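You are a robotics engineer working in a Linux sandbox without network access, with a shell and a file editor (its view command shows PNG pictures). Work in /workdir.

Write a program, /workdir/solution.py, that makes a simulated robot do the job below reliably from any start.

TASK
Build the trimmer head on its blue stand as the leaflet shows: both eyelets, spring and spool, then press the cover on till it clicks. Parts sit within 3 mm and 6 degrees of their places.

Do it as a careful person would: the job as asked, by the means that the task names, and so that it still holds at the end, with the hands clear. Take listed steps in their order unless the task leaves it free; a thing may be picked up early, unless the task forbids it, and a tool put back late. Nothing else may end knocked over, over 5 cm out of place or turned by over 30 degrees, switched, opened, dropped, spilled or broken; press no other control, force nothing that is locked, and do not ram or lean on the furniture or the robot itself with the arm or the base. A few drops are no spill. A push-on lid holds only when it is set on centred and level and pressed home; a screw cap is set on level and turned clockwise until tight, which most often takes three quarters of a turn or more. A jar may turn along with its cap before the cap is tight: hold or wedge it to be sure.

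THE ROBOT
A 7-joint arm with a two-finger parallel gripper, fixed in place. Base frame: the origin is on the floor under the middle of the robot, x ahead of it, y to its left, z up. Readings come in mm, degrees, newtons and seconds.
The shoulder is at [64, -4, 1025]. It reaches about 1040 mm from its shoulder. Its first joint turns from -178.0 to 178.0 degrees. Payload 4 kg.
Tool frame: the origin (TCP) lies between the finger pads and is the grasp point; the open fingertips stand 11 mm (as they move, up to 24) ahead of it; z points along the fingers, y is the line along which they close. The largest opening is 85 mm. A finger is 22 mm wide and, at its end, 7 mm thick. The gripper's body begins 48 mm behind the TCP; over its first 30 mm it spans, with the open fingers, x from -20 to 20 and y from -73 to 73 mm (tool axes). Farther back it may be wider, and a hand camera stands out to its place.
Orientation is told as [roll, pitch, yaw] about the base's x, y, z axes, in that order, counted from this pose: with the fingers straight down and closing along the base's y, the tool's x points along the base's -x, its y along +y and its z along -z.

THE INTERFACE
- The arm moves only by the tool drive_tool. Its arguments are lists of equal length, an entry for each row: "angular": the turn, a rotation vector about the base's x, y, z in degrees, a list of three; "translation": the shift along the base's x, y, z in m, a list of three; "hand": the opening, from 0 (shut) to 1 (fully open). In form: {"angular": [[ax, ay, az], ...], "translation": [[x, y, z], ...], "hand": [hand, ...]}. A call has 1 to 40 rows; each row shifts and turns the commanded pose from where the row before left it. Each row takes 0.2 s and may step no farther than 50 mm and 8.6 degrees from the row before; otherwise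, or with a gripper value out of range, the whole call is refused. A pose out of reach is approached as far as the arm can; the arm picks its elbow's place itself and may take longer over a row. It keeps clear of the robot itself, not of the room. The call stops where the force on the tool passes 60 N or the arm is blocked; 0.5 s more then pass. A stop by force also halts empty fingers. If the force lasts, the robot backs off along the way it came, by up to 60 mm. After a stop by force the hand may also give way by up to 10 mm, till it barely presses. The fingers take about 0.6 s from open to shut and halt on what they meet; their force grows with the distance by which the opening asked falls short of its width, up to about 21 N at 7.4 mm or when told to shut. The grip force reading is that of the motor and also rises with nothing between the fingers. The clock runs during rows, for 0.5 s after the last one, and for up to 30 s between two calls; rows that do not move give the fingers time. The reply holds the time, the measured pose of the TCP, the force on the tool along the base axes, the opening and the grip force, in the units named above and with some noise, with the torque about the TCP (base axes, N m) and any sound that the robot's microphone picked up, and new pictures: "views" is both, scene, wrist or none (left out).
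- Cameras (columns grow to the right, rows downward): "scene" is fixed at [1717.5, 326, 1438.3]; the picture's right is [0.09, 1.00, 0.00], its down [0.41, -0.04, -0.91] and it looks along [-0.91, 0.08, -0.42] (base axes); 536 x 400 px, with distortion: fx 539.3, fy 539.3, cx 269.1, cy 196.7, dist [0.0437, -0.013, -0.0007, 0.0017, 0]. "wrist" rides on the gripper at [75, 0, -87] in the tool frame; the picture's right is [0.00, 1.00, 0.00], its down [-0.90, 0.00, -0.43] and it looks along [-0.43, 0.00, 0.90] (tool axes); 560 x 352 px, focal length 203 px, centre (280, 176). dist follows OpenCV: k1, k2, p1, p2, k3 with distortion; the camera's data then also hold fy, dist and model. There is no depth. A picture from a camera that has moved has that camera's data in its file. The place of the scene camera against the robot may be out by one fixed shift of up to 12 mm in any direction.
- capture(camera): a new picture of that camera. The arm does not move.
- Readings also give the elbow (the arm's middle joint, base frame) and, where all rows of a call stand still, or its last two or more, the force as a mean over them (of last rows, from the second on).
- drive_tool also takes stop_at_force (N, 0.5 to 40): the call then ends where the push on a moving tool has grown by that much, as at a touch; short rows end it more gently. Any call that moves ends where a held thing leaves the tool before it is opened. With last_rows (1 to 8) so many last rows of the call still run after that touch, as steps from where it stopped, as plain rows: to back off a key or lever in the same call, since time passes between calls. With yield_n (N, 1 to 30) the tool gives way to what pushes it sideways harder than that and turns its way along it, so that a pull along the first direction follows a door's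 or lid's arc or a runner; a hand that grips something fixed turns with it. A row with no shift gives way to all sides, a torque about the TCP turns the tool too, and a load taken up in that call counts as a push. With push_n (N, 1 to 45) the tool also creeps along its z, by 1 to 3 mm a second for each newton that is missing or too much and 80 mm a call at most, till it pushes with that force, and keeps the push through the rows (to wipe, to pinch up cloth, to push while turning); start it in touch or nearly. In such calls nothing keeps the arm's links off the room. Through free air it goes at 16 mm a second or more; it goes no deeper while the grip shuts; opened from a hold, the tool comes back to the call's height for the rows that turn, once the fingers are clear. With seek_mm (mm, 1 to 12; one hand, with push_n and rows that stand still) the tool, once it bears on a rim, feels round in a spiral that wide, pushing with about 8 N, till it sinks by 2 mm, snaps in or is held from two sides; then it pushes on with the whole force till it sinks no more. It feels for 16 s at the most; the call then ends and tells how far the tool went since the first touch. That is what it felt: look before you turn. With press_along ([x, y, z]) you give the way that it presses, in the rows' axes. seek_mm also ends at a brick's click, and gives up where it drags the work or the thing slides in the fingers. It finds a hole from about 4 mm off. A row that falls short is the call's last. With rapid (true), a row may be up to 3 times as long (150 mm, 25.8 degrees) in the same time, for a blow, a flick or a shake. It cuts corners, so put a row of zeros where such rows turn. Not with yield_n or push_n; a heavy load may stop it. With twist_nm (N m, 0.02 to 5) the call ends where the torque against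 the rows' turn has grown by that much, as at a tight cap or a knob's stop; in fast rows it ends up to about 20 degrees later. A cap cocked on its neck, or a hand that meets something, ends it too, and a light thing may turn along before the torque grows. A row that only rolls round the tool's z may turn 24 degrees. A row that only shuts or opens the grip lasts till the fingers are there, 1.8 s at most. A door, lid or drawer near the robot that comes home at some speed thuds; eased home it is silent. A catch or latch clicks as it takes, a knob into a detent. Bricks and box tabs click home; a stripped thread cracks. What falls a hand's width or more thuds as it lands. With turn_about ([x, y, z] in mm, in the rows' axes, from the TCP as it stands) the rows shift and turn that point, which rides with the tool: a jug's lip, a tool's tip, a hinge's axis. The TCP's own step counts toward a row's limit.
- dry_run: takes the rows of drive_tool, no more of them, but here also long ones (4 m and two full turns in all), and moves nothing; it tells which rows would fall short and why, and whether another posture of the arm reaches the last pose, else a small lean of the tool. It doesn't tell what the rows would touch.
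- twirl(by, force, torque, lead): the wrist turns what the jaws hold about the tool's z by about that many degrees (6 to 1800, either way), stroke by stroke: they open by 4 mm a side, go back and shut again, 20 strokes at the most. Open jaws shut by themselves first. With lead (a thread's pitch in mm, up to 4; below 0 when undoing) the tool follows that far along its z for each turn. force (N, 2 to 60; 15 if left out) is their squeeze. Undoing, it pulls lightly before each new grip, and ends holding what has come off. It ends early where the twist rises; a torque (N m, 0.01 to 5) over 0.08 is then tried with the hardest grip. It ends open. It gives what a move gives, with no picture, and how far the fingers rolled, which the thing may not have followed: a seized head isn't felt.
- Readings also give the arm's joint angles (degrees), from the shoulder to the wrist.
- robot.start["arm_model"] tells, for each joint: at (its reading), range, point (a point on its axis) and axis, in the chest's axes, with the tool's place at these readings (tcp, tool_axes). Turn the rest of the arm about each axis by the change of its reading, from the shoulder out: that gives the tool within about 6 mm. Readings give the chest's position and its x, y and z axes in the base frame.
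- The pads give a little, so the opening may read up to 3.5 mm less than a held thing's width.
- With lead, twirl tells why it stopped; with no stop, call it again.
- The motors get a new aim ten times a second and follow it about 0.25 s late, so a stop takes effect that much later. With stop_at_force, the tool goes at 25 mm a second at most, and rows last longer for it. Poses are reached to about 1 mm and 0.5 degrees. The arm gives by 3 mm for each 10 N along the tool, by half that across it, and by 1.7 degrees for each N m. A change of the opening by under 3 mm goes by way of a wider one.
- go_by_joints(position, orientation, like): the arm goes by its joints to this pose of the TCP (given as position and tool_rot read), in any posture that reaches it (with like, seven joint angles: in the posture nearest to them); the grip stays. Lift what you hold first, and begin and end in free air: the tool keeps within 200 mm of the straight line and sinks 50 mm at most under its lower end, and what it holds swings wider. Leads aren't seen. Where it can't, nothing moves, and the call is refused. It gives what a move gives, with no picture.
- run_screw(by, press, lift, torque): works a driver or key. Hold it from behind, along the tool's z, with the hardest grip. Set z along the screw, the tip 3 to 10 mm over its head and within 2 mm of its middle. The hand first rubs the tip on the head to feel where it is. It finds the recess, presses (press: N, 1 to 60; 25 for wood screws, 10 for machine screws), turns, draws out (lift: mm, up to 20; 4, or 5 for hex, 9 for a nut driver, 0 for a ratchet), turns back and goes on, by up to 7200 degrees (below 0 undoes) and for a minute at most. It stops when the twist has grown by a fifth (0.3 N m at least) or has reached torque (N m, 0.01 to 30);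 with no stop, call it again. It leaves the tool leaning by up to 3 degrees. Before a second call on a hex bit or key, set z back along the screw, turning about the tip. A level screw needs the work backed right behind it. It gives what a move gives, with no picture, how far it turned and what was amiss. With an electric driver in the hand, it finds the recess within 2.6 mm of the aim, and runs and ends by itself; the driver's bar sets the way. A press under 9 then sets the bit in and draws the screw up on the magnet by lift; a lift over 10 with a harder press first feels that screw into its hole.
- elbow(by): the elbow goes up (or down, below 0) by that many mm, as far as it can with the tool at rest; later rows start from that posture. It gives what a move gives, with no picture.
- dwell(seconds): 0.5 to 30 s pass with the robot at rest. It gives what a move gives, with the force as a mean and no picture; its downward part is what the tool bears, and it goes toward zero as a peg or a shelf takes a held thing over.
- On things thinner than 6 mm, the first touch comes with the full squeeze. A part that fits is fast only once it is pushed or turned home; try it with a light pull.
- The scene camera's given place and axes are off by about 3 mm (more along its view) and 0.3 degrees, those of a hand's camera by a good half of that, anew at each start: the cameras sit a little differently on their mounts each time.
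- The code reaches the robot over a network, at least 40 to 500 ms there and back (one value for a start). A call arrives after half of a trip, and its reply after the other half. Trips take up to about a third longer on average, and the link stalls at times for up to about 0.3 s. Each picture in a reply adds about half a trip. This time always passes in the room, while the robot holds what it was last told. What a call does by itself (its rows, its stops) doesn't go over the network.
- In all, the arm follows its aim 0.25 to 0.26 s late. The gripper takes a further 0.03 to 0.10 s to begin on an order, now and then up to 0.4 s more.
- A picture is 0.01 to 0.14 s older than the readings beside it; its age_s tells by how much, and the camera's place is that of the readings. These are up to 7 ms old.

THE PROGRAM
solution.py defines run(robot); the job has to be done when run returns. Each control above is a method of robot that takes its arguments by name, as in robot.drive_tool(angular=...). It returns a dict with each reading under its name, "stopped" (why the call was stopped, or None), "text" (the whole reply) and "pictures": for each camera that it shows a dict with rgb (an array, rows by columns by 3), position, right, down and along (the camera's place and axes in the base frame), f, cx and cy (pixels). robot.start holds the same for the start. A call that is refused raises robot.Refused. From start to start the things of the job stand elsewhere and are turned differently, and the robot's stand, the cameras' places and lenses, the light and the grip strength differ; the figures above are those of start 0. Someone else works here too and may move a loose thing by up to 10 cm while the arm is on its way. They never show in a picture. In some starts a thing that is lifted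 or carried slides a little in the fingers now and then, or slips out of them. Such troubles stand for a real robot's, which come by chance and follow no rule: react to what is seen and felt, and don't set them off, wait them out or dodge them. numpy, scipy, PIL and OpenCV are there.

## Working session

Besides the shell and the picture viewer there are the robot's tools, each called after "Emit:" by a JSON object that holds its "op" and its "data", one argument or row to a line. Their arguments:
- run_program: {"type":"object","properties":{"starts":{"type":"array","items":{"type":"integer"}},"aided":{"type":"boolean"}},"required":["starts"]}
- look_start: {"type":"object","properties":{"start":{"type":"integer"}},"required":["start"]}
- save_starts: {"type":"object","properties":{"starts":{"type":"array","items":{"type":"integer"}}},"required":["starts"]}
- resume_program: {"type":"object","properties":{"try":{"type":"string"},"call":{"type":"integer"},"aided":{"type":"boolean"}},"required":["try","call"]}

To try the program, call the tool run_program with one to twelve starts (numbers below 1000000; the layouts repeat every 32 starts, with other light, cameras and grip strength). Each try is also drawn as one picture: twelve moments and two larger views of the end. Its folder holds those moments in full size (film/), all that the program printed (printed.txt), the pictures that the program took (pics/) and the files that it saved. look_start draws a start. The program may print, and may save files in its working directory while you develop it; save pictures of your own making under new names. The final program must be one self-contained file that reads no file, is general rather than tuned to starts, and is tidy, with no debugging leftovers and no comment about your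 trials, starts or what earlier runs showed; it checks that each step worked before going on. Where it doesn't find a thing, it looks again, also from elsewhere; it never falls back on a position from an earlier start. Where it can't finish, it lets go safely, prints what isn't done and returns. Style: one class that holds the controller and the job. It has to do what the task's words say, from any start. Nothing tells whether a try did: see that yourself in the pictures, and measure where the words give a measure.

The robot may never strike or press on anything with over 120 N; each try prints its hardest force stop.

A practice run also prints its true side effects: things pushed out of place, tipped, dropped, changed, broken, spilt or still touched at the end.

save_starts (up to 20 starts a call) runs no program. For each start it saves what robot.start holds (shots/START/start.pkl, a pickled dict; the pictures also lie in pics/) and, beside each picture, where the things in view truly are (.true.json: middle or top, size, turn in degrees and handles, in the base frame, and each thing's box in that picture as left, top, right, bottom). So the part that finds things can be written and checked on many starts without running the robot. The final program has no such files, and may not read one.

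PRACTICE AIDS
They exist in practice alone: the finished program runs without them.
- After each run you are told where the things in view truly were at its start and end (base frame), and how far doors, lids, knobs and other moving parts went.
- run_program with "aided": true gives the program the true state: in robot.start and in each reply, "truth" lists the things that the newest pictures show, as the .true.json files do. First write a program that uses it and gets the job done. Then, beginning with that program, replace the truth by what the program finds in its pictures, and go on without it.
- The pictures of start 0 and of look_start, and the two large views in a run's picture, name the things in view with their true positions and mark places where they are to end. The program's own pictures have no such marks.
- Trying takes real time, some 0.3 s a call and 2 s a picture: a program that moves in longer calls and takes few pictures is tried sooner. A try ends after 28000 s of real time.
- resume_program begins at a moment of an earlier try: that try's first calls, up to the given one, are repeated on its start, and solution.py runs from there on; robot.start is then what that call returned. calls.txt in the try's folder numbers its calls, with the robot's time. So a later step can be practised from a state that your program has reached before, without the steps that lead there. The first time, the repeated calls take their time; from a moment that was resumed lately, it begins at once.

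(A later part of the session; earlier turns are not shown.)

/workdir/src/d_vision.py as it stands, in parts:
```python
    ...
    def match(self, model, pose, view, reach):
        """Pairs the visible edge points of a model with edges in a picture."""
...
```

Emit:
{"op": "run_program", "data": {
  "starts": [0,3,4,5,6,7,8,10,11,12,13,14],
  "aided": true
}}

```text
start 0: the program ran to its end; ended at 385 s after 223 calls; force stops 0; side effects: none; picture: runs/013_start0/film.png
truly, at the start (base frame, mm): trimmer head stand middle [473.0, 510.0, 846.0], turned 156.0 degrees; line eyelet middle [637.0, 244.0, 813.0], turned -2.0 degrees; line eyelet middle [673.0, 123.0, 809.0], turned 154.0 degrees; feed spring middle [863.0, 156.0, 811.0], turned -70.0 degrees; line spool middle [626.0, 367.0, 835.0], turned 135.0 degrees; head cover middle [724.0, 300.0, 821.0], turned 131.0 degrees
truly, at the end (base frame, mm): trimmer head stand middle [473.0, 510.0, 846.0], turned 156.0 degrees; line eyelet middle [520.0, 489.0, 873.0], turned -24.0 degrees; line spool middle [473.0, 510.0, 881.0], turned 157.0 degrees; head cover middle [473.0, 510.0, 885.0], turned 156.0 degrees; file handle middle [714.0, 557.0, 814.0], turned -48.0 degrees; filing kit lid middle [728.0, 512.0, 826.0], turned to -0.0 degrees (shut 0.0, open 120.0); filing kit pack middle [728.0, 512.0, 808.0], turned -47.0 degrees; round file middle [765.0, 536.0, 812.0], turned 133.0 degrees; flat file middle [780.0, 542.0, 817.0], turned -47.0 degrees; depth gauge middle [767.0, 464.0, 805.0], turned -45.0 degrees; left guide roller middle [780.0, 492.0, 809.0], turned to -36000.0 degrees (shut -36000.0, open 36000.0); blue head parts tray middle [675.0, 273.0, 810.0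], turned -45.0 degrees; trimmer head leaflet middle [199.0, 727.0, 933.0], turned -46.0 degrees; roller guide middle [789.0, 482.0, 808.0], turned -47.0 degrees; right guide roller middle [799.0, 471.0, 809.0], turned to -36000.0 degrees (shut -36000.0, open 36000.0); tuning screwdriver middle [390.0, 857.0, 803.0], turned -50.0 degrees
truly, parts that move: filing kit lid turns from 0 (shut) to 120 (open) degrees: -0 at the start, -0 to -0 on the way, -0 at the end; left guide roller turns from -36000 (shut) to 36000 (open) degrees: -36000 at the start, -36000 to -36000 on the way, -36000 at the end; right guide roller turns from -36000 (shut) to 36000 (open) degrees: -36000 at the start, -36000 to -36000 on the way, -36000 at the end
 done 6 calls 223 pics 51 real 472

start 3: the program crashed; ended at 298 s after 198 calls; force stops 0; side effects: none; picture: runs/013_start3/film.png
truly, at the start (base frame, mm): trimmer head stand middle [525.0, 367.0, 846.0], turned 140.0 degrees; line eyelet middle [896.0, 126.0, 809.0], turned -55.0 degrees; line eyelet middle [689.0, 329.0, 809.0], turned -79.0 degrees; feed spring middle [560.0, 191.0, 815.0], turned -136.0 degrees; line spool middle [701.0, 215.0, 835.0], turned 44.0 degrees; head cover middle [750.0, 29.0, 821.0], turned -112.0 degrees
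truly, at the end (base frame, mm): trimmer head stand middle [525.0, 367.0, 846.0], turned 140.0 degrees; line eyelet middle [485.0, 401.0, 873.0], turned -40.0 degrees; line eyelet middle [565.0, 334.0, 873.0], turned -40.0 degrees; feed spring middle [560.0, 191.0, 815.0], turned -136.0 degrees; line spool middle [664.0, 135.0, 835.0], turned 42.0 degrees; head cover middle [750.0, 29.0, 821.0], turned -112.0 degrees; blue head parts tray middle [702.0, 152.0, 810.0], turned -44.0 degrees; filing kit lid middle [763.0, 406.0, 826.0], turned to -0.0 degrees (shut 0.0, open 120.0); depth gauge middle [802.0, 358.0, 805.0], turned -45.0 degrees; filing kit pack middle [764.0, 406.0, 808.0], turned -47.0 degrees; flange nut middle [873.0, 237.0, 804.0], turned -45.0 degrees; file handle middle [749.0, 451.0, 814.0], turned -48.0 degrees; left guide roller middle [815.0, 386.0, 809.0], turned to -36000.0 degrees (shut -36000.0, open 36000.0); roller guide middle [825.0, 376.0, 808.0], turned -47.0 degrees; right guide roller middle [834.0, 365.0, 809.0], turned to -36000.0 degrees (shut -36000.0, open 36000.0); round file middle [800.0, 430.0, 812.0], turned 133.0 degrees
truly, parts that move: filing kit lid turns from 0 (shut) to 120 (open) degrees: -0 at the start, -0 to -0 on the way, -0 at the end; left guide roller turns from -36000 (shut) to 36000 (open) degrees: -36000 at the start, -36000 to -36000 on the way, -36000 at the end; right guide roller turns from -36000 (shut) to 36000 (open) degrees: -36000 at the start, -36000 to -36000 on the way, -36000 at the end
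Setback: there is no free place on the tray. Setback: the spring is no longer where it was. Setback: the spring is no longer where it was. Setback: the spring is no longer where it was. done 3 calls 198 pics 47 real 347
Traceback (most recent call last):
  File "solution.py", line 1166, in attempt
    step(*details)
    ~~~~^^^^^^^^^^
  File "solution.py", line 1123, in mount
    self.fetch(part, seat)
    ~~~~~~~~~~^^^^^^^^^^^^
  File "solution.py", line 1114, in fetch
    self.take(part, grip)
    ~~~~~~~~~^^^^^^^^^^^^
  File "solution.py", line 1247, in g
    try: r=f(s,*a,**k)
           ~^^^^^^^^^^
  File "solution.py", line 976, in take
    raise RuntimeError(f"the {part.name} is no longer where it was")
RuntimeError: the spring is no longer where it was

During handling of the above exception, another exception occurred:

Traceback (most recent call last):
  File "solution.py", line 1261, in run
    with contextlib.redirect_stdout(f): b.build()
                                        ~~~~~~~^^
  File "solution.py", line 1180, in build
    while steps and self.attempt(*steps[0][1:]):
                    ~~~~~~~~~~~~^^^^^^^^^^^^^^^
  File "solution.py", line 1235, in attempt
    return super().attempt(*a)
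           ~~~~~~~~~~~~~~~^^^^
  File "solution.py", line 1170, in attempt
    self.let_go()
    ~~~~~~~~~~~^^
  File "solution.py", line 1238, in let_go
    if s.fails>MAXFAIL: raise SystemError('too many')
                        ^^^^^^^^^^^^^^^^^^^^^^^^^^^^^
SystemError: too many

start 4: the program ran to its end; ended at 362 s after 208 calls; force stops 0; side effects: none; picture: runs/013_start4/film.png
truly, at the start (base frame, mm): trimmer head stand middle [479.0, 294.0, 846.0], turned 63.0 degrees; line eyelet middle [636.0, 270.0, 809.0], turned 89.0 degrees; line eyelet middle [650.0, 55.0, 813.0], turned -18.0 degrees; feed spring middle [543.0, 202.0, 811.0], turned 65.0 degrees; line spool middle [693.0, 169.0, 835.0], turned 82.0 degrees; head cover middle [835.0, -12.0, 821.0], turned 93.0 degrees; trimmer head leaflet middle [248.0, 566.0, 933.0], turned -37.0 degrees; file handle middle [749.0, 380.0, 814.0], turned -48.0 degrees; filing kit lid middle [763.0, 335.0, 826.0], turned to -0.0 degrees (shut 0.0, open 120.0); filing kit pack middle [764.0, 335.0, 808.0], turned -47.0 degrees; tuning screwdriver middle [425.0, 680.0, 803.0], turned -50.0 degrees; round file middle [800.0, 359.0, 812.0], turned 133.0 degrees
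truly, at the end (base frame, mm): trimmer head stand middle [479.0, 294.0, 846.0], turned 63.0 degrees; line eyelet middle [455.0, 249.0, 873.0], turned -117.0 degrees; line spool middle [479.0, 294.0, 881.0], turned 101.0 degrees; head cover middle [479.0, 294.0, 885.0], turned 63.0 degrees; filing kit lid middle [763.0, 335.0, 826.0], turned to -0.0 degrees (shut 0.0, open 120.0); file handle middle [749.0, 380.0, 814.0], turned -48.0 degrees; filing kit pack middle [764.0, 335.0, 808.0], turned -47.0 degrees; trimmer head leaflet middle [248.0, 566.0, 933.0], turned -37.0 degrees; blue head parts tray middle [711.0, 96.0, 810.0], turned -45.0 degrees; round file middle [800.0, 359.0, 812.0], turned 133.0 degrees; depth gauge middle [802.0, 287.0, 805.0], turned -45.0 degrees; round file middle [806.0, 365.0, 812.0], turned 133.0 degrees; flat file middle [816.0, 365.0, 817.0], turned -47.0 degrees; left guide roller middle [815.0, 315.0, 809.0], turned to -36000.0 degrees (shut -36000.0, open 36000.0); roller guide middle [825.0, 305.0, 808.0], turned -47.0 degrees; right guide roller middle [834.0, 295.0, 809.0], turned to -36000.0 degrees (shut -36000.0, open 36000.0)
truly, parts that move: filing kit lid turns from 0 (shut) to 120 (open) degrees: -0 at the start, -0 to -0 on the way, -0 at the end; left guide roller turns from -36000 (shut) to 36000 (open) degrees: -36000 at the start, -36000 to -36000 on the way, -36000 at the end; right guide roller turns from -36000 (shut) to 36000 (open) degrees: -36000 at the start, -36000 to -36000 on the way, -36000 at the end
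 done 6 calls 208 pics 50 real 434

start 5: the program ran to its end; ended at 599 s after 404 calls; force stops 0; side effects: none; picture: runs/013_start5/film.png
truly, at the start (base frame, mm): trimmer head stand middle [561.0, 307.0, 846.0], turned 138.0 degrees; line eyelet middle [703.0, 256.0, 809.0], turned -141.0 degrees; line eyelet middle [617.0, 207.0, 809.0], turned -173.0 degrees; feed spring middle [921.0, 48.0, 811.0], turned -66.0 degrees; line spool middle [722.0, 115.0, 835.0], turned -77.0 degrees; head cover middle [815.0, -6.0, 823.0], turned -35.0 degrees; trimmer head leaflet middle [301.0, 525.0, 933.0], turned -42.0 degrees
truly, at the end (base frame, mm): trimmer head stand middle [561.0, 307.0, 846.0], turned 138.0 degrees; line eyelet middle [522.0, 341.0, 873.0], turned -41.0 degrees; line eyelet middle [600.0, 273.0, 873.0], turned 139.0 degrees; line spool middle [561.0, 306.0, 881.0], turned -71.0 degrees; head cover middle [561.0, 307.0, 885.0], turned -41.0 degrees; file handle middle [784.0, 345.0, 814.0], turned -48.0 degrees; filing kit lid middle [799.0, 300.0, 826.0], turned to -0.0 degrees (shut 0.0, open 120.0); filing kit pack middle [799.0, 300.0, 808.0], turned -47.0 degrees; round file middle [835.0, 324.0, 812.0], turned 133.0 degrees; round file middle [841.0, 329.0, 812.0], turned 133.0 degrees; flat file middle [851.0, 330.0, 817.0], turned -47.0 degrees; depth gauge middle [838.0, 252.0, 805.0], turned -45.0 degrees; trimmer head leaflet middle [301.0, 525.0, 933.0], turned -42.0 degrees; roller guide middle [860.0, 270.0, 808.0], turned -47.0 degrees; blue head parts tray middle [737.0, 56.0, 810.0], turned -45.0 degrees; tuning screwdriver middle [460.0, 645.0, 803.0], turned -50.0 degrees
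truly, parts that move: filing kit lid turns from 0 (shut) to 120 (open) degrees: -0 at the start, -0 to -0 on the way, -0 at the end; left guide roller turns from -36000 (shut) to 36000 (open) degrees: -36000 at the start, -36000 to -36000 on the way, -36000 at the end; right guide roller turns from -36000 (shut) to 36000 (open) degrees: -36000 at the start, -36000 to -36000 on the way, -36000 at the end
Setback: the spring does not go in. Setback: the fingers did not close on the spring. Setback: the spool does not go in. done 6 calls 404 pics 68 real 748

start 6: the program ran to its end; ended at 491 s after 276 calls; force stops 0; side effects: none; picture: runs/013_start6/film.png
truly, at the start (base frame, mm): trimmer head stand middle [378.0, 296.0, 846.0], turned 2.0 degrees; line eyelet middle [457.0, 421.0, 809.0], turned -81.0 degrees; line eyelet middle [495.0, 348.0, 809.0], turned -105.0 degrees; feed spring middle [571.0, 13.0, 811.0], turned 84.0 degrees; line spool middle [563.0, 206.0, 835.0], turned -45.0 degrees; head cover middle [725.0, 110.0, 821.0], turned 106.0 degrees; trimmer head leaflet middle [175.0, 558.0, 933.0], turned -44.0 degrees
truly, at the end (base frame, mm): trimmer head stand middle [378.0, 296.0, 846.0], turned 2.0 degrees; line eyelet middle [430.0, 298.0, 873.0], turned 2.0 degrees; line spool middle [379.0, 296.0, 881.0], turned -13.0 degrees; head cover middle [378.0, 296.0, 885.0], turned -178.0 degrees; filing kit lid middle [657.0, 370.0, 826.0], turned to -0.0 degrees (shut 0.0, open 120.0); file handle middle [643.0, 415.0, 814.0], turned -48.0 degrees; blue head parts tray middle [605.0, 131.0, 810.0], turned -45.0 degrees; trimmer head leaflet middle [175.0, 558.0, 933.0], turned -44.0 degrees; filing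 kit pack middle [657.0, 371.0, 808.0], turned -47.0 degrees; depth gauge middle [696.0, 322.0, 805.0], turned -45.0 degrees; round file middle [694.0, 395.0, 812.0], turned 133.0 degrees; round file middle [700.0, 400.0, 812.0], turned 133.0 degrees; left guide roller middle [709.0, 350.0, 809.0], turned to -36000.0 degrees (shut -36000.0, open 36000.0); flat file middle [709.0, 401.0, 817.0], turned -47.0 degrees; roller guide middle [719.0, 340.0, 808.0], turned -47.0 degrees; right guide roller middle [728.0, 330.0, 809.0], turned to -36000.0 degrees (shut -36000.0, open 36000.0)
truly, parts that move: filing kit lid turns from 0 (shut) to 120 (open) degrees: -0 at the start, -0 to -0 on the way, -0 at the end; left guide roller turns from -36000 (shut) to 36000 (open) degrees: -36000 at the start, -36000 to -36000 on the way, -36000 at the end; right guide roller turns from -36000 (shut) to 36000 (open) degrees: -36000 at the start, -36000 to -36000 on the way, -36000 at the end
 done 6 calls 276 pics 72 real 576

start 7: the program crashed; ended at 323 s after 135 calls; force stops 0; side effects: none; picture: runs/013_start7/film.png
truly, at the start (base frame, mm): trimmer head stand middle [555.0, 319.0, 846.0], turned 132.0 degrees; line eyelet middle [442.0, 279.0, 809.0], turned 174.0 degrees; line eyelet middle [496.0, 154.0, 809.0], turned -154.0 degrees; feed spring middle [747.0, -24.0, 815.0], turned 56.0 degrees; line spool middle [713.0, 152.0, 835.0], turned 138.0 degrees; head cover middle [821.0, 64.0, 823.0], turned -153.0 degrees; blue head parts tray middle [713.0, 99.0, 810.0], turned -49.0 degrees
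truly, at the end (base frame, mm): trimmer head stand middle [558.0, 350.0, 846.0], turned 133.0 degrees; line eyelet middle [442.0, 279.0, 809.0], turned 174.0 degrees; line eyelet middle [496.0, 154.0, 809.0], turned -154.0 degrees; feed spring middle [747.0, -24.0, 815.0], turned 56.0 degrees; line spool middle [713.0, 152.0, 835.0], turned 138.0 degrees; head cover middle [821.0, 64.0, 823.0], turned -153.0 degrees; file handle middle [749.0, 380.0, 814.0], turned -48.0 degrees; filing kit lid middle [763.0, 335.0, 826.0], turned to -0.0 degrees (shut 0.0, open 120.0); filing kit pack middle [764.0, 335.0, 808.0], turned -47.0 degrees; round file middle [800.0, 359.0, 812.0], turned 133.0 degrees; round file middle [806.0, 365.0, 812.0], turned 133.0 degrees; flat file middle [816.0, 365.0, 817.0], turned -47.0 degrees; depth gauge middle [802.0, 287.0, 805.0], turned -45.0 degrees; left guide roller middle [815.0, 315.0, 809.0], turned to -36000.0 degrees (shut -36000.0, open 36000.0); roller guide middle [825.0, 305.0, 808.0], turned -47.0 degrees; right guide roller middle [834.0, 295.0, 809.0], turned to -36000.0 degrees (shut -36000.0, open 36000.0)
truly, parts that move: filing kit lid turns from 0 (shut) to 120 (open) degrees: -0 at the start, -0 to -0 on the way, -0 at the end; left guide roller turns from -36000 (shut) to 36000 (open) degrees: -36000 at the start, -36000 to -36000 on the way, -36000 at the end; right guide roller turns from -36000 (shut) to 36000 (open) degrees: -36000 at the start, -36000 to -36000 on the way, -36000 at the end
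Setback: the views of the housing do not agree. Setback: the views of the housing do not agree. Setback: the views of the housing do not agree. Setback: the views of the housing do not agree. done 1 calls 135 pics 50 real 325
Traceback (most recent call last):
  File "solution.py", line 1166, in attempt
    step(*details)
    ~~~~^^^^^^^^^^
  File "solution.py", line 1247, in g
    try: r=f(s,*a,**k)
           ~^^^^^^^^^^
  File "solution.py", line 737, in calibrate
    raise RuntimeError("the views of the housing do not agree")
RuntimeError: the views of the housing do not agree

During handling of the above exception, another exception occurred:

Traceback (most recent call last):
  File "solution.py", line 1261, in run
    with contextlib.redirect_stdout(f): b.build()
                                        ~~~~~~~^^
  File "solution.py", line 1180, in build
    while steps and self.attempt(*steps[0][1:]):
                    ~~~~~~~~~~~~^^^^^^^^^^^^^^^
  File "solution.py", line 1235, in attempt
    return super().attempt(*a)
           ~~~~~~~~~~~~~~~^^^^
  File "solution.py", line 1170, in attempt
    self.let_go()
    ~~~~~~~~~~~^^
  File "solution.py", line 1238, in let_go
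    if s.fails>MAXFAIL: raise SystemError('too many')
                        ^^^^^^^^^^^^^^^^^^^^^^^^^^^^^
SystemError: too many

start 8: the program crashed; ended at 696 s after 467 calls; force stops 0; side effects: none; picture: runs/013_start8/film.png
truly, at the start (base frame, mm): trimmer head stand middle [440.0, 422.0, 846.0], turned 135.0 degrees; line eyelet middle [646.0, 199.0, 813.0], turned 118.0 degrees; line eyelet middle [342.0, 378.0, 809.0], turned -115.0 degrees; feed spring middle [615.0, 73.0, 815.0], turned -23.0 degrees; line spool middle [578.0, 228.0, 835.0], turned -39.0 degrees; head cover middle [749.0, -10.0, 818.0], turned -52.0 degrees; trimmer head leaflet middle [170.0, 612.0, 933.0], turned -48.0 degrees; blue head parts tray middle [627.0, 158.0, 810.0], turned -39.0 degrees; filing kit lid middle [693.0, 406.0, 826.0], turned to -0.0 degrees (shut 0.0, open 120.0); file handle middle [678.0, 450.0, 814.0], turned -48.0 degrees
truly, at the end (base frame, mm): trimmer head stand middle [440.0, 422.0, 846.0], turned 135.0 degrees; line eyelet middle [477.0, 385.0, 873.0], turned 135.0 degrees; line eyelet middle [683.0, 96.0, 813.0], turned -165.0 degrees; feed spring middle [615.0, 73.0, 815.0], turned -23.0 degrees; line spool middle [579.0, 228.0, 835.0], turned -39.0 degrees; head cover middle [749.0, -10.0, 818.0], turned -52.0 degrees; blue head parts tray middle [627.0, 158.0, 810.0], turned -39.0 degrees; flange nut middle [827.0, 198.0, 804.0], turned -25.0 degrees; flange nut middle [803.0, 237.0, 804.0], turned -45.0 degrees; spark plug middle [868.0, 265.0, 807.0], turned 35.0 degrees; spark plug middle [898.0, 228.0, 807.0], turned 51.0 degrees; air filter middle [940.0, 163.0, 809.0], turned -35.0 degrees; depth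 gauge middle [732.0, 357.0, 805.0], turned -45.0 degrees; right guide roller middle [764.0, 365.0, 809.0], turned to -36000.0 degrees (shut -36000.0, open 36000.0); roller guide middle [754.0, 375.0, 808.0], turned -48.0 degrees; left guide roller middle [745.0, 386.0, 809.0], turned to -36000.0 degrees (shut -36000.0, open 36000.0)
truly, parts that move: filing kit lid turns from 0 (shut) to 120 (open) degrees: -0 at the start, -0 to -0 on the way, -0 at the end; left guide roller turns from -36000 (shut) to 36000 (open) degrees: -36000 at the start, -36000 to -36000 on the way, -36000 at the end; right guide roller turns from -36000 (shut) to 36000 (open) degrees: -36000 at the start, -36000 to -36000 on the way, -36000 at the end
Setback: the eyelet cannot be held rightly. Setback: the eyelet cannot be held rightly. Setback: the eyelet cannot be held rightly. Setback: the eyelet cannot be held rightly. done 2 calls 467 pics 88 real 739
Traceback (most recent call last):
  File "solution.py", line 1166, in attempt
    step(*details)
    ~~~~^^^^^^^^^^
  File "solution.py", line 1123, in mount
    self.fetch(part, seat)
    ~~~~~~~~~~^^^^^^^^^^^^
  File "solution.py", line 1117, in fetch
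    raise RuntimeError(f"the {part.name} cannot be held rightly")
RuntimeError: the eyelet cannot be held rightly

During handling of the above exception, another exception occurred:

Traceback (most recent call last):
  File "solution.py", line 1261, in run
    with contextlib.redirect_stdout(f): b.build()
                                        ~~~~~~~^^
  File "solution.py", line 1180, in build
    while steps and self.attempt(*steps[0][1:]):
                    ~~~~~~~~~~~~^^^^^^^^^^^^^^^
  File "solution.py", line 1235, in attempt
    return super().attempt(*a)
           ~~~~~~~~~~~~~~~^^^^
  File "solution.py", line 1170, in attempt
    self.let_go()
    ~~~~~~~~~~~^^
  File "solution.py", line 1238, in let_go
    if s.fails>MAXFAIL: raise SystemError('too many')
                        ^^^^^^^^^^^^^^^^^^^^^^^^^^^^^
SystemError: too many

start 10: the program ran to its end; ended at 605 s after 352 calls; force stops 0; side effects: none; picture: runs/013_start10/film.png
truly, at the start (base frame, mm): trimmer head stand middle [485.0, 292.0, 846.0], turned -59.0 degrees; line eyelet middle [410.0, 175.0, 809.0], turned 89.0 degrees; line eyelet middle [681.0, 19.0, 813.0], turned -164.0 degrees; feed spring middle [357.0, 266.0, 811.0], turned 161.0 degrees; line spool middle [668.0, 127.0, 835.0], turned -148.0 degrees; head cover middle [789.0, -46.0, 821.0], turned -70.0 degrees
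truly, at the end (base frame, mm): trimmer head stand middle [485.0, 292.0, 846.0], turned -59.0 degrees; line eyelet middle [458.0, 336.0, 873.0], turned 122.0 degrees; line spool middle [484.0, 292.0, 881.0], turned -130.0 degrees; head cover middle [485.0, 292.0, 885.0], turned -58.0 degrees; file handle middle [714.0, 345.0, 814.0], turned -48.0 degrees; filing kit lid middle [728.0, 300.0, 826.0], turned to -0.0 degrees (shut 0.0, open 120.0); filing kit pack middle [728.0, 300.0, 808.0], turned -47.0 degrees; round file middle [765.0, 324.0, 812.0], turned 133.0 degrees; round file middle [770.0, 329.0, 812.0], turned 133.0 degrees; flat file middle [780.0, 330.0, 817.0], turned -47.0 degrees; depth gauge middle [767.0, 252.0, 805.0], turned -45.0 degrees; left guide roller middle [780.0, 280.0, 809.0], turned to -36000.0 degrees (shut -36000.0, open 36000.0); blue head parts tray middle [675.0, 69.0, 810.0], turned -45.0 degrees; trimmer head leaflet middle [240.0, 530.0, 933.0], turned -50.0 degrees; roller guide middle [790.0, 269.0, 808.0], turned -47.0 degrees; right guide roller middle [799.0, 259.0, 809.0], turned to -36000.0 degrees (shut -36000.0, open 36000.0)
truly, parts that move: filing kit lid turns from 0 (shut) to 120 (open) degrees: -0 at the start, -0 to -0 on the way, -0 at the end; left guide roller turns from -36000 (shut) to 36000 (open) degrees: -36000 at the start, -36000 to -36000 on the way, -36000 at the end; right guide roller turns from -36000 (shut) to 36000 (open) degrees: -36000 at the start, -36000 to -36000 on the way, -36000 at the end
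Setback: the eyelet is no longer where it was. Setback: the cover does not go in. done 6 calls 352 pics 69 real 710

start 11: the program ran to its end; ended at 412 s after 268 calls; force stops 0; side effects: none; picture: runs/013_start11/film.png
truly, at the start (base frame, mm): trimmer head stand middle [530.0, 426.0, 846.0], turned -127.0 degrees; line eyelet middle [561.0, 248.0, 809.0], turned 24.0 degrees; line eyelet middle [652.0, 340.0, 809.0], turned -62.0 degrees; feed spring middle [616.0, 317.0, 811.0], turned 45.0 degrees; line spool middle [731.0, 218.0, 835.0], turned -134.0 degrees; head cover middle [807.0, 118.0, 823.0], turned -26.0 degrees; trimmer head leaflet middle [292.0, 644.0, 933.0], turned -47.0 degrees
truly, at the end (base frame, mm): trimmer head stand middle [530.0, 426.0, 846.0], turned -127.0 degrees; line eyelet middle [561.0, 467.0, 873.0], turned -126.0 degrees; line spool middle [530.0, 427.0, 881.0], turned -105.0 degrees; head cover middle [530.0, 426.0, 885.0], turned 54.0 degrees; file handle middle [784.0, 486.0, 814.0], turned -48.0 degrees; filing kit lid middle [798.0, 441.0, 826.0], turned to -0.0 degrees (shut 0.0, open 120.0); filing kit pack middle [799.0, 442.0, 808.0], turned -47.0 degrees; trimmer head leaflet middle [292.0, 644.0, 933.0], turned -47.0 degrees; round file middle [835.0, 465.0, 812.0], turned 133.0 degrees; round file middle [841.0, 471.0, 812.0], turned 133.0 degrees; depth gauge middle [838.0, 393.0, 805.0], turned -45.0 degrees; flat file middle [851.0, 472.0, 817.0], turned -47.0 degrees; blue head parts tray middle [749.0, 196.0, 810.0], turned -45.0 degrees; left guide roller middle [851.0, 421.0, 809.0], turned to -36000.0 degrees (shut -36000.0, open 36000.0); roller guide middle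 [860.0, 411.0, 808.0], turned -47.0 degrees; right guide roller middle [870.0, 401.0, 809.0], turned to -36000.0 degrees (shut -36000.0, open 36000.0)
truly, parts that move: filing kit lid turns from 0 (shut) to 120 (open) degrees: -0 at the start, -0 to -0 on the way, -0 at the end; left guide roller turns from -36000 (shut) to 36000 (open) degrees: -36000 at the start, -36000 to -36000 on the way, -36000 at the end; right guide roller turns from -36000 (shut) to 36000 (open) degrees: -36000 at the start, -36000 to -36000 on the way, -36000 at the end
Setback: the fingers did not close on the eyelet. Setback: the eyelet is no longer where it was. done 6 calls 268 pics 59 real 520

start 12: the program ran to its end; ended at 383 s after 228 calls; force stops 0; side effects: none; picture: runs/013_start12/film.png
truly, at the start (base frame, mm): trimmer head stand middle [456.0, 377.0, 846.0], turned -44.0 degrees; line eyelet middle [601.0, 317.0, 813.0], turned -31.0 degrees; line eyelet middle [828.0, 220.0, 809.0], turned 121.0 degrees; feed spring middle [666.0, 90.0, 815.0], turned -29.0 degrees; line spool middle [640.0, 259.0, 835.0], turned 127.0 degrees; head cover middle [731.0, 151.0, 824.0], turned -46.0 degrees; blue head parts tray middle [660.0, 193.0, 810.0], turned -46.0 degrees
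truly, at the end (base frame, mm): trimmer head stand middle [456.0, 377.0, 846.0], turned -44.0 degrees; line eyelet middle [419.0, 414.0, 873.0], turned 136.0 degrees; line spool middle [456.0, 378.0, 881.0], turned 143.0 degrees; head cover middle [456.0, 377.0, 885.0], turned -44.0 degrees; filing kit lid middle [728.0, 441.0, 826.0], turned to -0.0 degrees (shut 0.0, open 120.0); file handle middle [714.0, 486.0, 814.0], turned -48.0 degrees; blue head parts tray middle [660.0, 193.0, 810.0], turned -46.0 degrees; filing kit pack middle [728.0, 442.0, 808.0], turned -47.0 degrees; trimmer head leaflet middle [257.0, 642.0, 933.0], turned -42.0 degrees; depth gauge middle [767.0, 393.0, 805.0], turned -45.0 degrees; round file middle [765.0, 465.0, 812.0], turned 133.0 degrees; round file middle [770.0, 471.0, 812.0], turned 133.0 degrees; flat file middle [780.0, 472.0, 817.0], turned -47.0 degrees; roller guide middle [789.0, 411.0, 808.0], turned -47.0 degrees
truly, parts that move: filing kit lid turns from 0 (shut) to 120 (open) degrees: -0 at the start, -0 to -0 on the way, -0 at the end; right guide roller turns from -36000 (shut) to 36000 (open) degrees: -36000 at the start, -36000 to -36000 on the way, -36000 at the end; left guide roller turns from -36000 (shut) to 36000 (open) degrees: -36000 at the start, -36000 to -36000 on the way, -36000 at the end
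 done 6 calls 228 pics 50 real 471

start 13: the program ran to its end; ended at 595 s after 321 calls; force stops 0; side effects: none; picture: runs/013_start13/film.png
truly, at the start (base frame, mm): trimmer head stand middle [489.0, 281.0, 846.0], turned -43.0 degrees; line eyelet middle [701.0, 177.0, 809.0], turned 2.0 degrees; line eyelet middle [574.0, 77.0, 813.0], turned -142.0 degrees; feed spring middle [416.0, 225.0, 811.0], turned 53.0 degrees; line spool middle [631.0, 114.0, 835.0], turned -48.0 degrees; head cover middle [802.0, -35.0, 822.0], turned 68.0 degrees; trimmer head leaflet middle [219.0, 538.0, 933.0], turned -50.0 degrees
truly, at the end (base frame, mm): trimmer head stand middle [489.0, 281.0, 846.0], turned -43.0 degrees; line eyelet middle [528.0, 246.0, 873.0], turned -43.0 degrees; line spool middle [490.0, 281.0, 881.0], turned -37.0 degrees; head cover middle [489.0, 281.0, 885.0], turned 138.0 degrees; filing kit lid middle [728.0, 300.0, 826.0], turned to -0.0 degrees (shut 0.0, open 120.0); file handle middle [714.0, 345.0, 814.0], turned -48.0 degrees; filing kit pack middle [728.0, 300.0, 808.0], turned -47.0 degrees; round file middle [765.0, 324.0, 812.0], turned 133.0 degrees; depth gauge middle [767.0, 252.0, 805.0], turned -45.0 degrees; flat file middle [780.0, 330.0, 817.0], turned -47.0 degrees; left guide roller middle [780.0, 280.0, 809.0], turned to -36000.0 degrees (shut -36000.0, open 36000.0); roller guide middle [790.0, 269.0, 808.0], turned -47.0 degrees; blue head parts tray middle [668.0, 37.0, 810.0], turned -48.0 degrees; right guide roller middle [799.0, 259.0, 809.0], turned to -36000.0 degrees (shut -36000.0, open 36000.0); trimmer head leaflet middle [219.0, 538.0, 933.0], turned -50.0 degrees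; flange nut middle [838.0, 131.0, 804.0], turned -45.0 degrees
truly, parts that move: filing kit lid turns from 0 (shut) to 120 (open) degrees: -0 at the start, -0 to -0 on the way, -0 at the end; left guide roller turns from -36000 (shut) to 36000 (open) degrees: -36000 at the start, -36000 to -36000 on the way, -36000 at the end; right guide roller turns from -36000 (shut) to 36000 (open) degrees: -36000 at the start, -36000 to -36000 on the way, -36000 at the end
Setback: the spool does not go in. done 6 calls 321 pics 59 real 666

start 14: the program ran to its end; ended at 836 s after 447 calls; force stops 0; side effects: none; picture: runs/013_start14/film.png
truly, at the start (base frame, mm): trimmer head stand middle [510.0, 237.0, 846.0], turned -38.0 degrees; line eyelet middle [662.0, 218.0, 809.0], turned 101.0 degrees; line eyelet middle [599.0, -23.0, 809.0], turned 74.0 degrees; feed spring middle [623.0, 187.0, 811.0], turned -95.0 degrees; line spool middle [710.0, 84.0, 835.0], turned 83.0 degrees; head cover middle [860.0, 42.0, 820.0], turned -44.0 degrees; blue head parts tray middle [721.0, 25.0, 810.0], turned -45.0 degrees; filing kit lid middle [763.0, 264.0, 826.0], turned to -0.0 degrees (shut 0.0, open 120.0); file handle middle [749.0, 309.0, 814.0], turned -48.0 degrees; filing kit pack middle [764.0, 265.0, 808.0], turned -47.0 degrees; depth gauge middle [803.0, 216.0, 805.0], turned -45.0 degrees; round file middle [800.0, 289.0, 812.0], turned 133.0 degrees; left guide roller middle [815.0, 244.0, 809.0], turned to -36000.0 degrees (shut -36000.0, open 36000.0); round file middle [806.0, 294.0, 812.0], turned 133.0 degrees; roller guide middle [825.0, 234.0, 808.0], turned -47.0 degrees; flat file middle [816.0, 295.0, 817.0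], turned -47.0 degrees
truly, at the end (base frame, mm): trimmer head stand middle [510.0, 237.0, 846.0], turned -38.0 degrees; line eyelet middle [551.0, 205.0, 873.0], turned 142.0 degrees; line spool middle [510.0, 237.0, 881.0], turned 97.0 degrees; head cover middle [510.0, 237.0, 885.0], turned -39.0 degrees; filing kit lid middle [763.0, 264.0, 826.0], turned to -0.0 degrees (shut 0.0, open 120.0); file handle middle [749.0, 309.0, 814.0], turned -48.0 degrees; filing kit pack middle [764.0, 265.0, 808.0], turned -47.0 degrees; round file middle [800.0, 289.0, 812.0], turned 133.0 degrees; round file middle [806.0, 294.0, 812.0], turned 133.0 degrees; depth gauge middle [803.0, 216.0, 805.0], turned -45.0 degrees; flat file middle [816.0, 295.0, 817.0], turned -47.0 degrees; blue head parts tray middle [721.0, 25.0, 810.0], turned -45.0 degrees; left guide roller middle [815.0, 244.0, 809.0], turned to -36000.0 degrees (shut -36000.0, open 36000.0); roller guide middle [825.0, 234.0, 808.0], turned -47.0 degrees; right guide roller middle [834.0, 224.0, 809.0], turned to -36000.0 degrees (shut -36000.0, open 36000.0); trimmer head leaflet middle [238.0, 507.0, 933.0], turned -39.0 degrees
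truly, parts that move: filing kit lid turns from 0 (shut) to 120 (open) degrees: -0 at the start, -0 to -0 on the way, -0 at the end; left guide roller turns from -36000 (shut) to 36000 (open) degrees: -36000 at the start, -36000 to -36000 on the way, -36000 at the end; right guide roller turns from -36000 (shut) to 36000 (open) degrees: -36000 at the start, -36000 to -36000 on the way, -36000 at the end
Setback: the cover does not go in. Setback: the cover does not go in. done 6 calls 447 pics 72 real 948
```

```bash
cd /workdir && cat > tr.sh <<'E'
#!/bin/bash
# tr.sh run_start from to  (picture numbers)
awk -v a=${2:--9} -v b=${3:-9999} '{ if (match($0,/#-?[0-9]+/)) n=substr($0,RSTART+1,RLENGTH-1)+0; if (n>=a && n<=b) print }' runs/$1/trace.txt | grep -v " search " | sed 's/\[ */[/g; s/  */ /g; s/stopped in row \([0-9]*\): the force on the tool changed.*/touch r\1/; s/^ //' | cut -c1-${W:-150}
E
chmod +x tr.sh; ./tr.sh 013_start0 47 | tail -24; echo; ./tr.sh 013_start7 0 22; echo; ./tr.sh 013_start3 22 44
```

```text
#47 c191 tabs -48.0 0.81
#48 c193 tabs -48.5 0.84
#48 c193 take cover slant 8 turn -105 True [722.8 303.2 838.9] y-48.4 t6.8 ERR [-0.4 1.2 -0. ] yaw 0.6 tilt7
#49 c196 take cover sup 0.99 [722.8 303.3 838.8] y-48.4 t6.9 ERR [-0.5 1.3 -0.1] yaw 0.6 tilt7
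#49 c204 held w 56.1 [1.5 0. 9. ]
#49 c204 insert
#50 c208 check_hover cover sup 0.93 [472.4 510.6 940.7] y-23.4 t0.9 ERR [-0.7 0.8 -0.3] yaw 0.6 tilt1
#50 c208 check_hover housing sup 0.86 [472.3 510.3 881.8] y-23.7 t0.0 ERR [-0.7 0.3 -0.2] yaw 0.3 tilt0
#50 c208 hover w 56.1 [0.9 -0.5 11.6] [472.4 510.6 940.7] y-23.4 t0.9 ERR [-0.7 0.8 -0.3] yaw 0.6 tilt1
#50 c210 stop [471.4 508. 914.5] F [-0.3, -0.4, 0.6] w 56.1 heard: snap | touch r14
#50 c211 press [471.4 508. 914.4] F [0.5, -0.5, 2.4] w 56.1 
#50 c212 press [471.4 508. 914.4] F [-0.3, 0.3, 4.0] w 56.1 
#50 c213 press [471.3 507.9 914.4] F [-0.3, -0.1, 6.7] w 56.1 
#50 c214 press [471.3 507.9 914.4] F [-1.4, -1.7, 8.6] w 56.1 
#50 c215 press [471.3 507.9 914.4] F [-1.3, -3.7, 9.2] w 56.1 
#50 c216 press [471.3 507.9 914.4] F [-2.0, -2.8, 11.2] w 56.1 
#50 c217 press [471.3 507.9 914.4] F [-3.1, -3.9, 13.8] w 56.1 
#50 c218 press [471.3 507.9 914.3] F [-3.2, -4.3, 15.9] w 56.1 
#50 c219 pull [471.3 507.9 914.3] F [-3.8, -2.6, 8.5] w 56.1 
#50 c220 load [471.3 507.9 914.3] F [-3.3, -3.7, 7.9] w 56.1 
#50 c220 release [472.6 510.2 903. ] y-23.4 t0.6 ERR [-0.3 0.4 -0. ] yaw 0.6 tilt0 F [-3.3, -3.7, 7.9] rel [0.3 -0. 21.2]
#50 c222 OFF [-0.1 0.7 -10.5] j [51.3, 46.7, 0.9, 56.7, -0.7, 68.9, 1.0] [471.2 508.6 933.8] F [0.6, -0.4, -0.3] w 72.2 
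Done: cover.
#50 c223 OFF [-1.7 -1. -13.3] j [51.2, 44.8, 0.8, 49.9, -0.6, 77.6, 0.9] [469.6 506.9 991. ] F [0.2, 0.3, 0.1] w 72.2 

#5 c18 look_round
#11 c34 inspect housing sup 0.36 [557.5 347.8 876.3] y133.2 t0.0 ERR [-0.5 -2.2 -5.7] yaw 0.2 tilt0
#11 c34 survey
#19 c51 inspect housing sup 0.55 [556. 348.3 880.3] y132.6 t0.0 ERR [-2. -1.7 -1.7] yaw -0.4 tilt0
Setback: the views of the housing do not agree.

#22 c53 take eyelet sup 0.87 [688.8 330.5 817.7] y100.7 t0.0 ERR [-0.2 1.5 -0.3] yaw -0.3 tilt0
#22 c60 held w 10.2 [0.2 0. 14.8]
#22 c60 insert
#23 c63 check_hover housing sup 0.90 [524.6 367.6 881.9] y-40.3 t0.0 ERR [-0.4 0.6 -0.1] yaw -0.3 tilt0
#23 c63 hover w 10.2 [0.2 0. 14.8] [565.1 334.1 911.3] y139.5 t0.2 ERR [0.2 0.1 -0.7] yaw -0.5 tilt1
#23 c72 stop [564.1 334.1 914.5] F [-0.3, -0.8, 0.4] w 10.2 touch r6
#23 c76 stop [563.2 333.1 914.3] F [0.5, -0.2, 1.5] w 10.2 touch r6
#23 c86 stop [565. 333.5 912.1] F [0.2, -2.3, -0.1] w 10.2 touch r6
#23 c87 release [564.7 333.3 881.7] y139.7 t0.3 ERR [-0.2 -0.7 -0.3] yaw -0.3 tilt0 F [-2.9, -4.1, 4.7] rel [52.8 -0.2 -0.1]
#25 c95 inspect housing sup 0.89 [524.6 367.6 881.9] y-40.2 t0.0 ERR [-0.4 0.6 -0.1] yaw -0.2 tilt0
#25 c95 is_seated eyelet sup 0.87 [564.2 334.3 881.3] y-40.1 t0.7 ERR [-0.7 1.2 -0.7] yaw -0.1 tilt0
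#25 c95 seated eyelet True
#25 c95 is_seated eyelet sup 0.22 [485.1 401.3 881.7] y-41.2 t1.9 ERR [-79.9 68. -0.3] yaw -1.2 tilt0
#25 c95 seated eyelet False
#26 c98 inspect eyelet sup 1.00 [895.8 127.5 819.8] y125.7 t0.0 ERR [-0.2 1.5 1.8] yaw 0.7 tilt0
#26 c98 move_aside
Setback: there is no free place on the tray.
#31 c110 is_seated eyelet sup 0.87 [564.2 334.3 881.3] y-40.1 t0.7 ERR [-0.7 1.2 -0.7] yaw -0.1 tilt0
#31 c110 seated eyelet True
#31 c110 is_seated eyelet sup 0.22 [485.1 401.3 881.7] y-41.2 t1.9 ERR [-79.9 68. -0.3] yaw -1.2 tilt0
#31 c110 seated eyelet False
#32 c114 inspect eyelet sup 0.98 [895.8 127.4 819.5] y125.5 t0.0 ERR [-0.2 1.4 1.5] yaw 0.5 tilt0
#32 c114 move_aside
#34 c120 take eyelet slant 24 turn 75 False [895.8 127.4 819.5] y125.5 t0.0 ERR [-0.2 1.4 1.5] yaw 0.5 tilt0
#35 c125 take eyelet sup 0.78 [895.9 127.4 817.9] y125.3 t0.0 ERR [-0.1 1.4 -0.1] yaw 0.3 tilt0
#35 c137 held w 10.1 [3.2 0. 19. ]
#35 c137 set_down
#35 c142 stop [601.8 172.4 838. ] F [-0.6, -0.3, 1.9] w 10.1 touch r11
#35 c142 release [612.1 175.2 822. ] y120.1 t0.3 ERR [-1.9 -0.8 -0. ] yaw 15.1 tilt1 F [-0.6, -0.3, 1.9] rel [191. -90.4 -59.9]
#36 c146 inspect eyelet sup 0.96 [613.5 176.8 820.6] y104.7 t0.0 ERR [-0.5 0.8 -1.4] yaw -0.3 tilt0
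#36 c146 take eyelet slant 0 turn 90 True [613.5 176.8 820.6] y104.7 t0.0 ERR [-0.5 0.8 -1.4] yaw -0.3 tilt0
#37 c149 take eyelet sup 0.82 [613.4 176.7 821.3] y104.9 t0.0 ERR [-0.6 0.7 -0.7] yaw -0.1 tilt0
#37 c162 held w 9.9 [0.4 0. 13.8]
#37 c162 insert
#38 c167 check_hover housing sup 0.85 [524.6 367.6 881.9] y-40.2 t0.0 ERR [-0.4 0.6 -0.1] yaw -0.2 tilt0
#38 c167 hover w 9.9 [0.4 0. 13.8] [484.4 401.4 911.7] y139.8 t0.3 ERR [-0.6 -0.6 -1.3] yaw -0.2 tilt1
#38 c172 stop [485.4 400.4 909.8] F [1.1, -1.6, -0.4] w 9.9 touch r7
#38 c173 release [485.2 400.4 880.6] y139.7 t0.3 ERR [-0.8 -0.6 -1.4] yaw -0.3 tilt1 F [-0.3, -2.4, 3.6] rel [-51.3 -0.4 -1.3]
#40 c181 inspect housing sup 0.85 [524.5 367.7 881.9] y-40.2 t0.0 ERR [-0.5 0.7 -0.1] yaw -0.2 tilt0
#40 c181 is_seated eyelet sup 0.84 [485. 401.9 881.9] y-39.9 t1.2 ERR [-0.2 0.9 -0.1] yaw 0.1 tilt0
#40 c181 seated eyelet True
#40 c181 is_seated eyelet sup 0.88 [564.1 334.3 881.3] y-40.5 t0.8 ERR [-0.9 0.1 -0.7] yaw -0.5 tilt0
#40 c181 seated eyelet True
#40 c181 is_seated eyelet sup 0.84 [485. 401.9 881.9] y-39.9 t1.2 ERR [-0.2 0.9 -0.1] yaw 0.1 tilt0
#40 c181 seated eyelet True
Done: eyelets.
#40 c181 is_seated spring sup 0.14 [525. 367.9 866.6] y-40.2 t0.5 ERR [-35. 177. 40.6] yaw -84.2 tilt0
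#40 c181 seated spring False
#41 c185 inspect spring sup 0.88 [559.6 192.9 822.1] y0.0 t0.0 ERR [-0.4 1.9 -3.9] yaw -44.0 tilt0
#41 c185 take spring slant 0 turn 135 True [559.6 192.9 822.1] y0.0 t0.0 ERR [-0.4 1.9 -3.9] yaw -44.0 tilt0
#42 c188 take spring sup 0.44 [559.3 193. 823.5] y0.0 t0.0 ERR [-0.7 2. -2.5] yaw -44.0 tilt0
Setback: the spring is no longer where it was.
#42 c188 is_seated spring sup 0.14 [525. 367.9 866.6] y-40.2 t0.5 ERR [-35. 177. 40.6] yaw -84.2 tilt0
#42 c188 seated spring False
#43 c190 inspect spring sup 0.83 [559.1 190.9 820.5] y0.0 t0.0 ERR [-0.9 -0.1 -5.5] yaw -44.0 tilt0
#43 c190 take spring slant 0 turn 135 True [559.1 190.9 820.5] y0.0 t0.0 ERR [-0.9 -0.1 -5.5] yaw -44.0 tilt0
#44 c193 take spring sup 0.15 [558.9 191.1 821. ] y0.0 t0.0 ERR [-1.1 0.1 -5. ] yaw -44.0 tilt0
Setback: the spring is no longer where it was.
#44 c193 is_seated spring sup 0.14 [525. 367.9 866.6] y-40.2 t0.5 ERR [-35. 177. 40.6] yaw -84.2 tilt0
#44 c193 seated spring False
```

```bash
cd /workdir && ./tr.sh 013_start5 38 | grep -v "seated\|press\|inspect housing" | cut -c1-135 | head -75
```

```text
#38 c205 look_round
#43 c215 inspect spring sup 0.71 [950.1 49. 825.4] y0.0 t0.0 ERR [0.1 1. 3.4] yaw 29.0 tilt0
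#43 c215 take spring slant 32 turn 180 True [950.1 49. 825.4] y0.0 t0.0 ERR [0.1 1. 3.4] yaw 29.0 tilt0
#44 c218 take spring sup 0.79 [950.1 48.9 825.6] y0.0 t0.0 ERR [0.1 0.9 3.6] yaw 29.0 tilt0
#44 c224 held w 21.9 [5.8 0. 16. ]
#44 c224 insert
#45 c228 check_hover housing sup 0.69 [561.1 307.4 882.4] y-41.7 t0.0 ERR [0.1 0.4 0.4] yaw 0.3 tilt0
#45 c228 hover w 21.0 [5.8 0. 16. ] [560.5 306.5 929.4] y18.5 t0.3 ERR [-0.5 -0.4 3.4] yaw 35.5 tilt1
#45 c234 stop [548.1 303.6 881.1] F [-0.1, 0.5, 0.0] w 21.0 touch r22
#45 c235 stop [548.9 303.8 880.8] F [-0.4, 0.1, 0.4] w 21.0 touch r4
#45 c235 release [561.7 307.9 870.4] y18.3 t0.1 ERR [-0.3 -0.1 3.4] yaw 36.3 tilt1 F [-0.4, 0.1, 0.4] rel [0.1 0.8 -12. ]
Done: spring.
#49 c249 inspect spool sup 0.89 [722.8 115.8 864.6] y-0.0 t0.1 ERR [0.7 0.7 -0.9] yaw 77.0 tilt0
#49 c249 take spool slant 0 turn -165 True [722.8 115.8 864.6] y-0.0 t0.1 ERR [0.7 0.7 -0.9] yaw 77.0 tilt0
#50 c252 take spool sup 0.91 [722.8 115.8 864.7] y-0.0 t0.1 ERR [0.7 0.8 -0.8] yaw 77.0 tilt0
#50 c257 held w 44.0 [-0. 0. -0.1]
#50 c257 insert
#51 c262 check_hover spool sup 0.73 [561.6 307.5 966.3] y18.4 t0.5 ERR [1.4 0.6 -1.2] yaw 81.4 tilt0
#51 c262 check_hover housing sup 0.63 [561. 307.3 882.4] y-41.5 t0.0 ERR [0. 0.3 0.4] yaw 0.5 tilt0
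#51 c262 hover w 43.4 [0.8 -0.2 -0.4] [561.6 307.5 966.3] y18.4 t0.5 ERR [1.4 0.6 -1.2] yaw 81.4 tilt0
#51 c265 stop [560.5 306.6 916.8] F [1.6, 0.8, -0.8] w 43.4 touch r18
#51 c275 stop [563.1 308. 918.5] F [-0.4, -0.3, 0.0] w 43.4 touch r3
#51 c285 stop [559. 305.9 916.7] F [3.3, 1.1, -1.2] w 43.2 touch r4
#51 c295 stop [560.2 307.6 919.3] F [-0.3, -0.9, -0.9] w 42.6 touch r3
#51 c305 stop [560.6 305.7 922.3] F [-0.1, 1.1, -0.8] w 42.6 touch r3
Setback: the spool does not go in.
#51 c307 set_down
#51 c312 stop [722.7 116.6 864.8] F [0.4, -0.1, 0.2] w 42.5 touch r11
#51 c312 release [723.5 117. 865.2] y0.0 t0.4 ERR [1.3 1.1 -0.3] yaw -90.0 tilt0 F [0.4, -0.1, 0.2] rel [247.7 -35.1 -17.2]
#55 c324 inspect spool sup 0.87 [722.8 117.1 864.4] y0.0 t0.2 ERR [0.7 1.1 -1.1] yaw -90.0 tilt0
#55 c324 take spool slant 0 turn -165 True [722.8 117.1 864.4] y0.0 t0.2 ERR [0.7 1.1 -1.1] yaw -90.0 tilt0
#56 c327 take spool sup 0.93 [722.9 117.2 864.5] y0.0 t0.2 ERR [0.8 1.1 -1. ] yaw -90.0 tilt0
#56 c336 held w 42.4 [-0. 0. 0.5]
#56 c336 insert
#57 c340 check_hover spool sup 0.68 [562.1 308.4 965.9] y18.7 t0.4 ERR [1.3 1.5 -0.6] yaw 89.7 tilt0
#57 c340 check_hover housing sup 0.67 [561.2 307.2 882.4] y-41.4 t0.0 ERR [0.2 0.2 0.4] yaw 0.6 tilt0
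#57 c340 hover w 42.4 [0.8 -0.4 -0.2] [562.1 308.4 965.9] y18.7 t0.4 ERR [1.3 1.5 -0.6] yaw 89.7 tilt0
#57 c342 stop [560.5 306.4 913.6] F [1.5, 2.2, -2.7] w 42.4 touch r20
#57 c342 release [560.9 307.2 913.8] y18.3 t0.6 ERR [1.2 1.4 -0.7] yaw -89.7 tilt1 F [1.5, 2.2, -2.7] rel [-0.2 -0.2 31.4]
Done: spool.
#61 c358 inspect cover sup 0.95 [814.6 -4.5 841.2] y0.1 t4.7 ERR [0.7 0.5 0.2] yaw 35.1 tilt4
#64 c364 tabs -36.0 0.81
#65 c366 tabs -36.0 0.84
#65 c366 take cover slant 8 turn -120 True [814.6 -4.6 841.4] y-36.0 t4.6 ERR [0.7 0.5 0.5] yaw -1.0 tilt4
#66 c369 take cover sup 0.93 [814.6 -4.5 841.2] y-36.0 t4.6 ERR [0.7 0.5 0.3] yaw -1.0 tilt4
#66 c378 held w 58.1 [1.2 0. 9.7]
#66 c378 insert
#67 c382 check_hover cover sup 0.95 [559.7 307.1 945.5] y-41.1 t0.3 ERR [0.7 1.2 0.5] yaw -3.1 tilt1
#67 c382 check_hover housing sup 0.62 [561.1 307.4 882.4] y-41.3 t0.0 ERR [0.1 0.4 0.4] yaw 0.7 tilt0
#67 c382 hover w 57.5 [0.8 -0.8 9.6] [559.7 307.1 945.5] y-41.1 t0.3 ERR [0.7 1.2 0.5] yaw -3.1 tilt1
#67 c385 stop [561.4 306.3 926.6] F [0.6, -0.2, -0.5] w 57.5 touch r10
#67 c389 stop [559.9 306. 927.7] F [-0.1, -0.1, 0.3] w 57.5 touch r4
#67 c392 stop [559.4 306.3 913. ] F [0.3, 0.4, -2.0] w 57.5 heard: snap | touch r9
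#67 c400 pull [559.5 306.1 912.6] F [-2.7, -1.8, 5.9] w 57.5 
#67 c401 load [559.6 306.1 912.6] F [-3.3, -1.7, 6.0] w 57.5 
#67 c401 release [561.3 307.5 903.2] y-44.7 t1.1 ERR [0.1 0.8 0.2] yaw -3.7 tilt0 F [-3.3, -1.7, 6.0] rel [0.1 0.2 20.8]
#67 c403 OFF [0.8 0.5 -8.6] j [35.9, 37.3, 7.0, 74.9, -3.6, 60.7, -14.3] [560.3 306.5 934. ] F [0.3, -1.2, -0.1] w 73.6 
Done: cover.
#67 c404 OFF [-0.4 1.1 -8.3] j [35.9, 34.6, 7.1, 68.3, -3.1, 69.9, -14.7] [559.1 307.1 994.3] F [-0.3, -0.2, -0.3] w 73.6 
```

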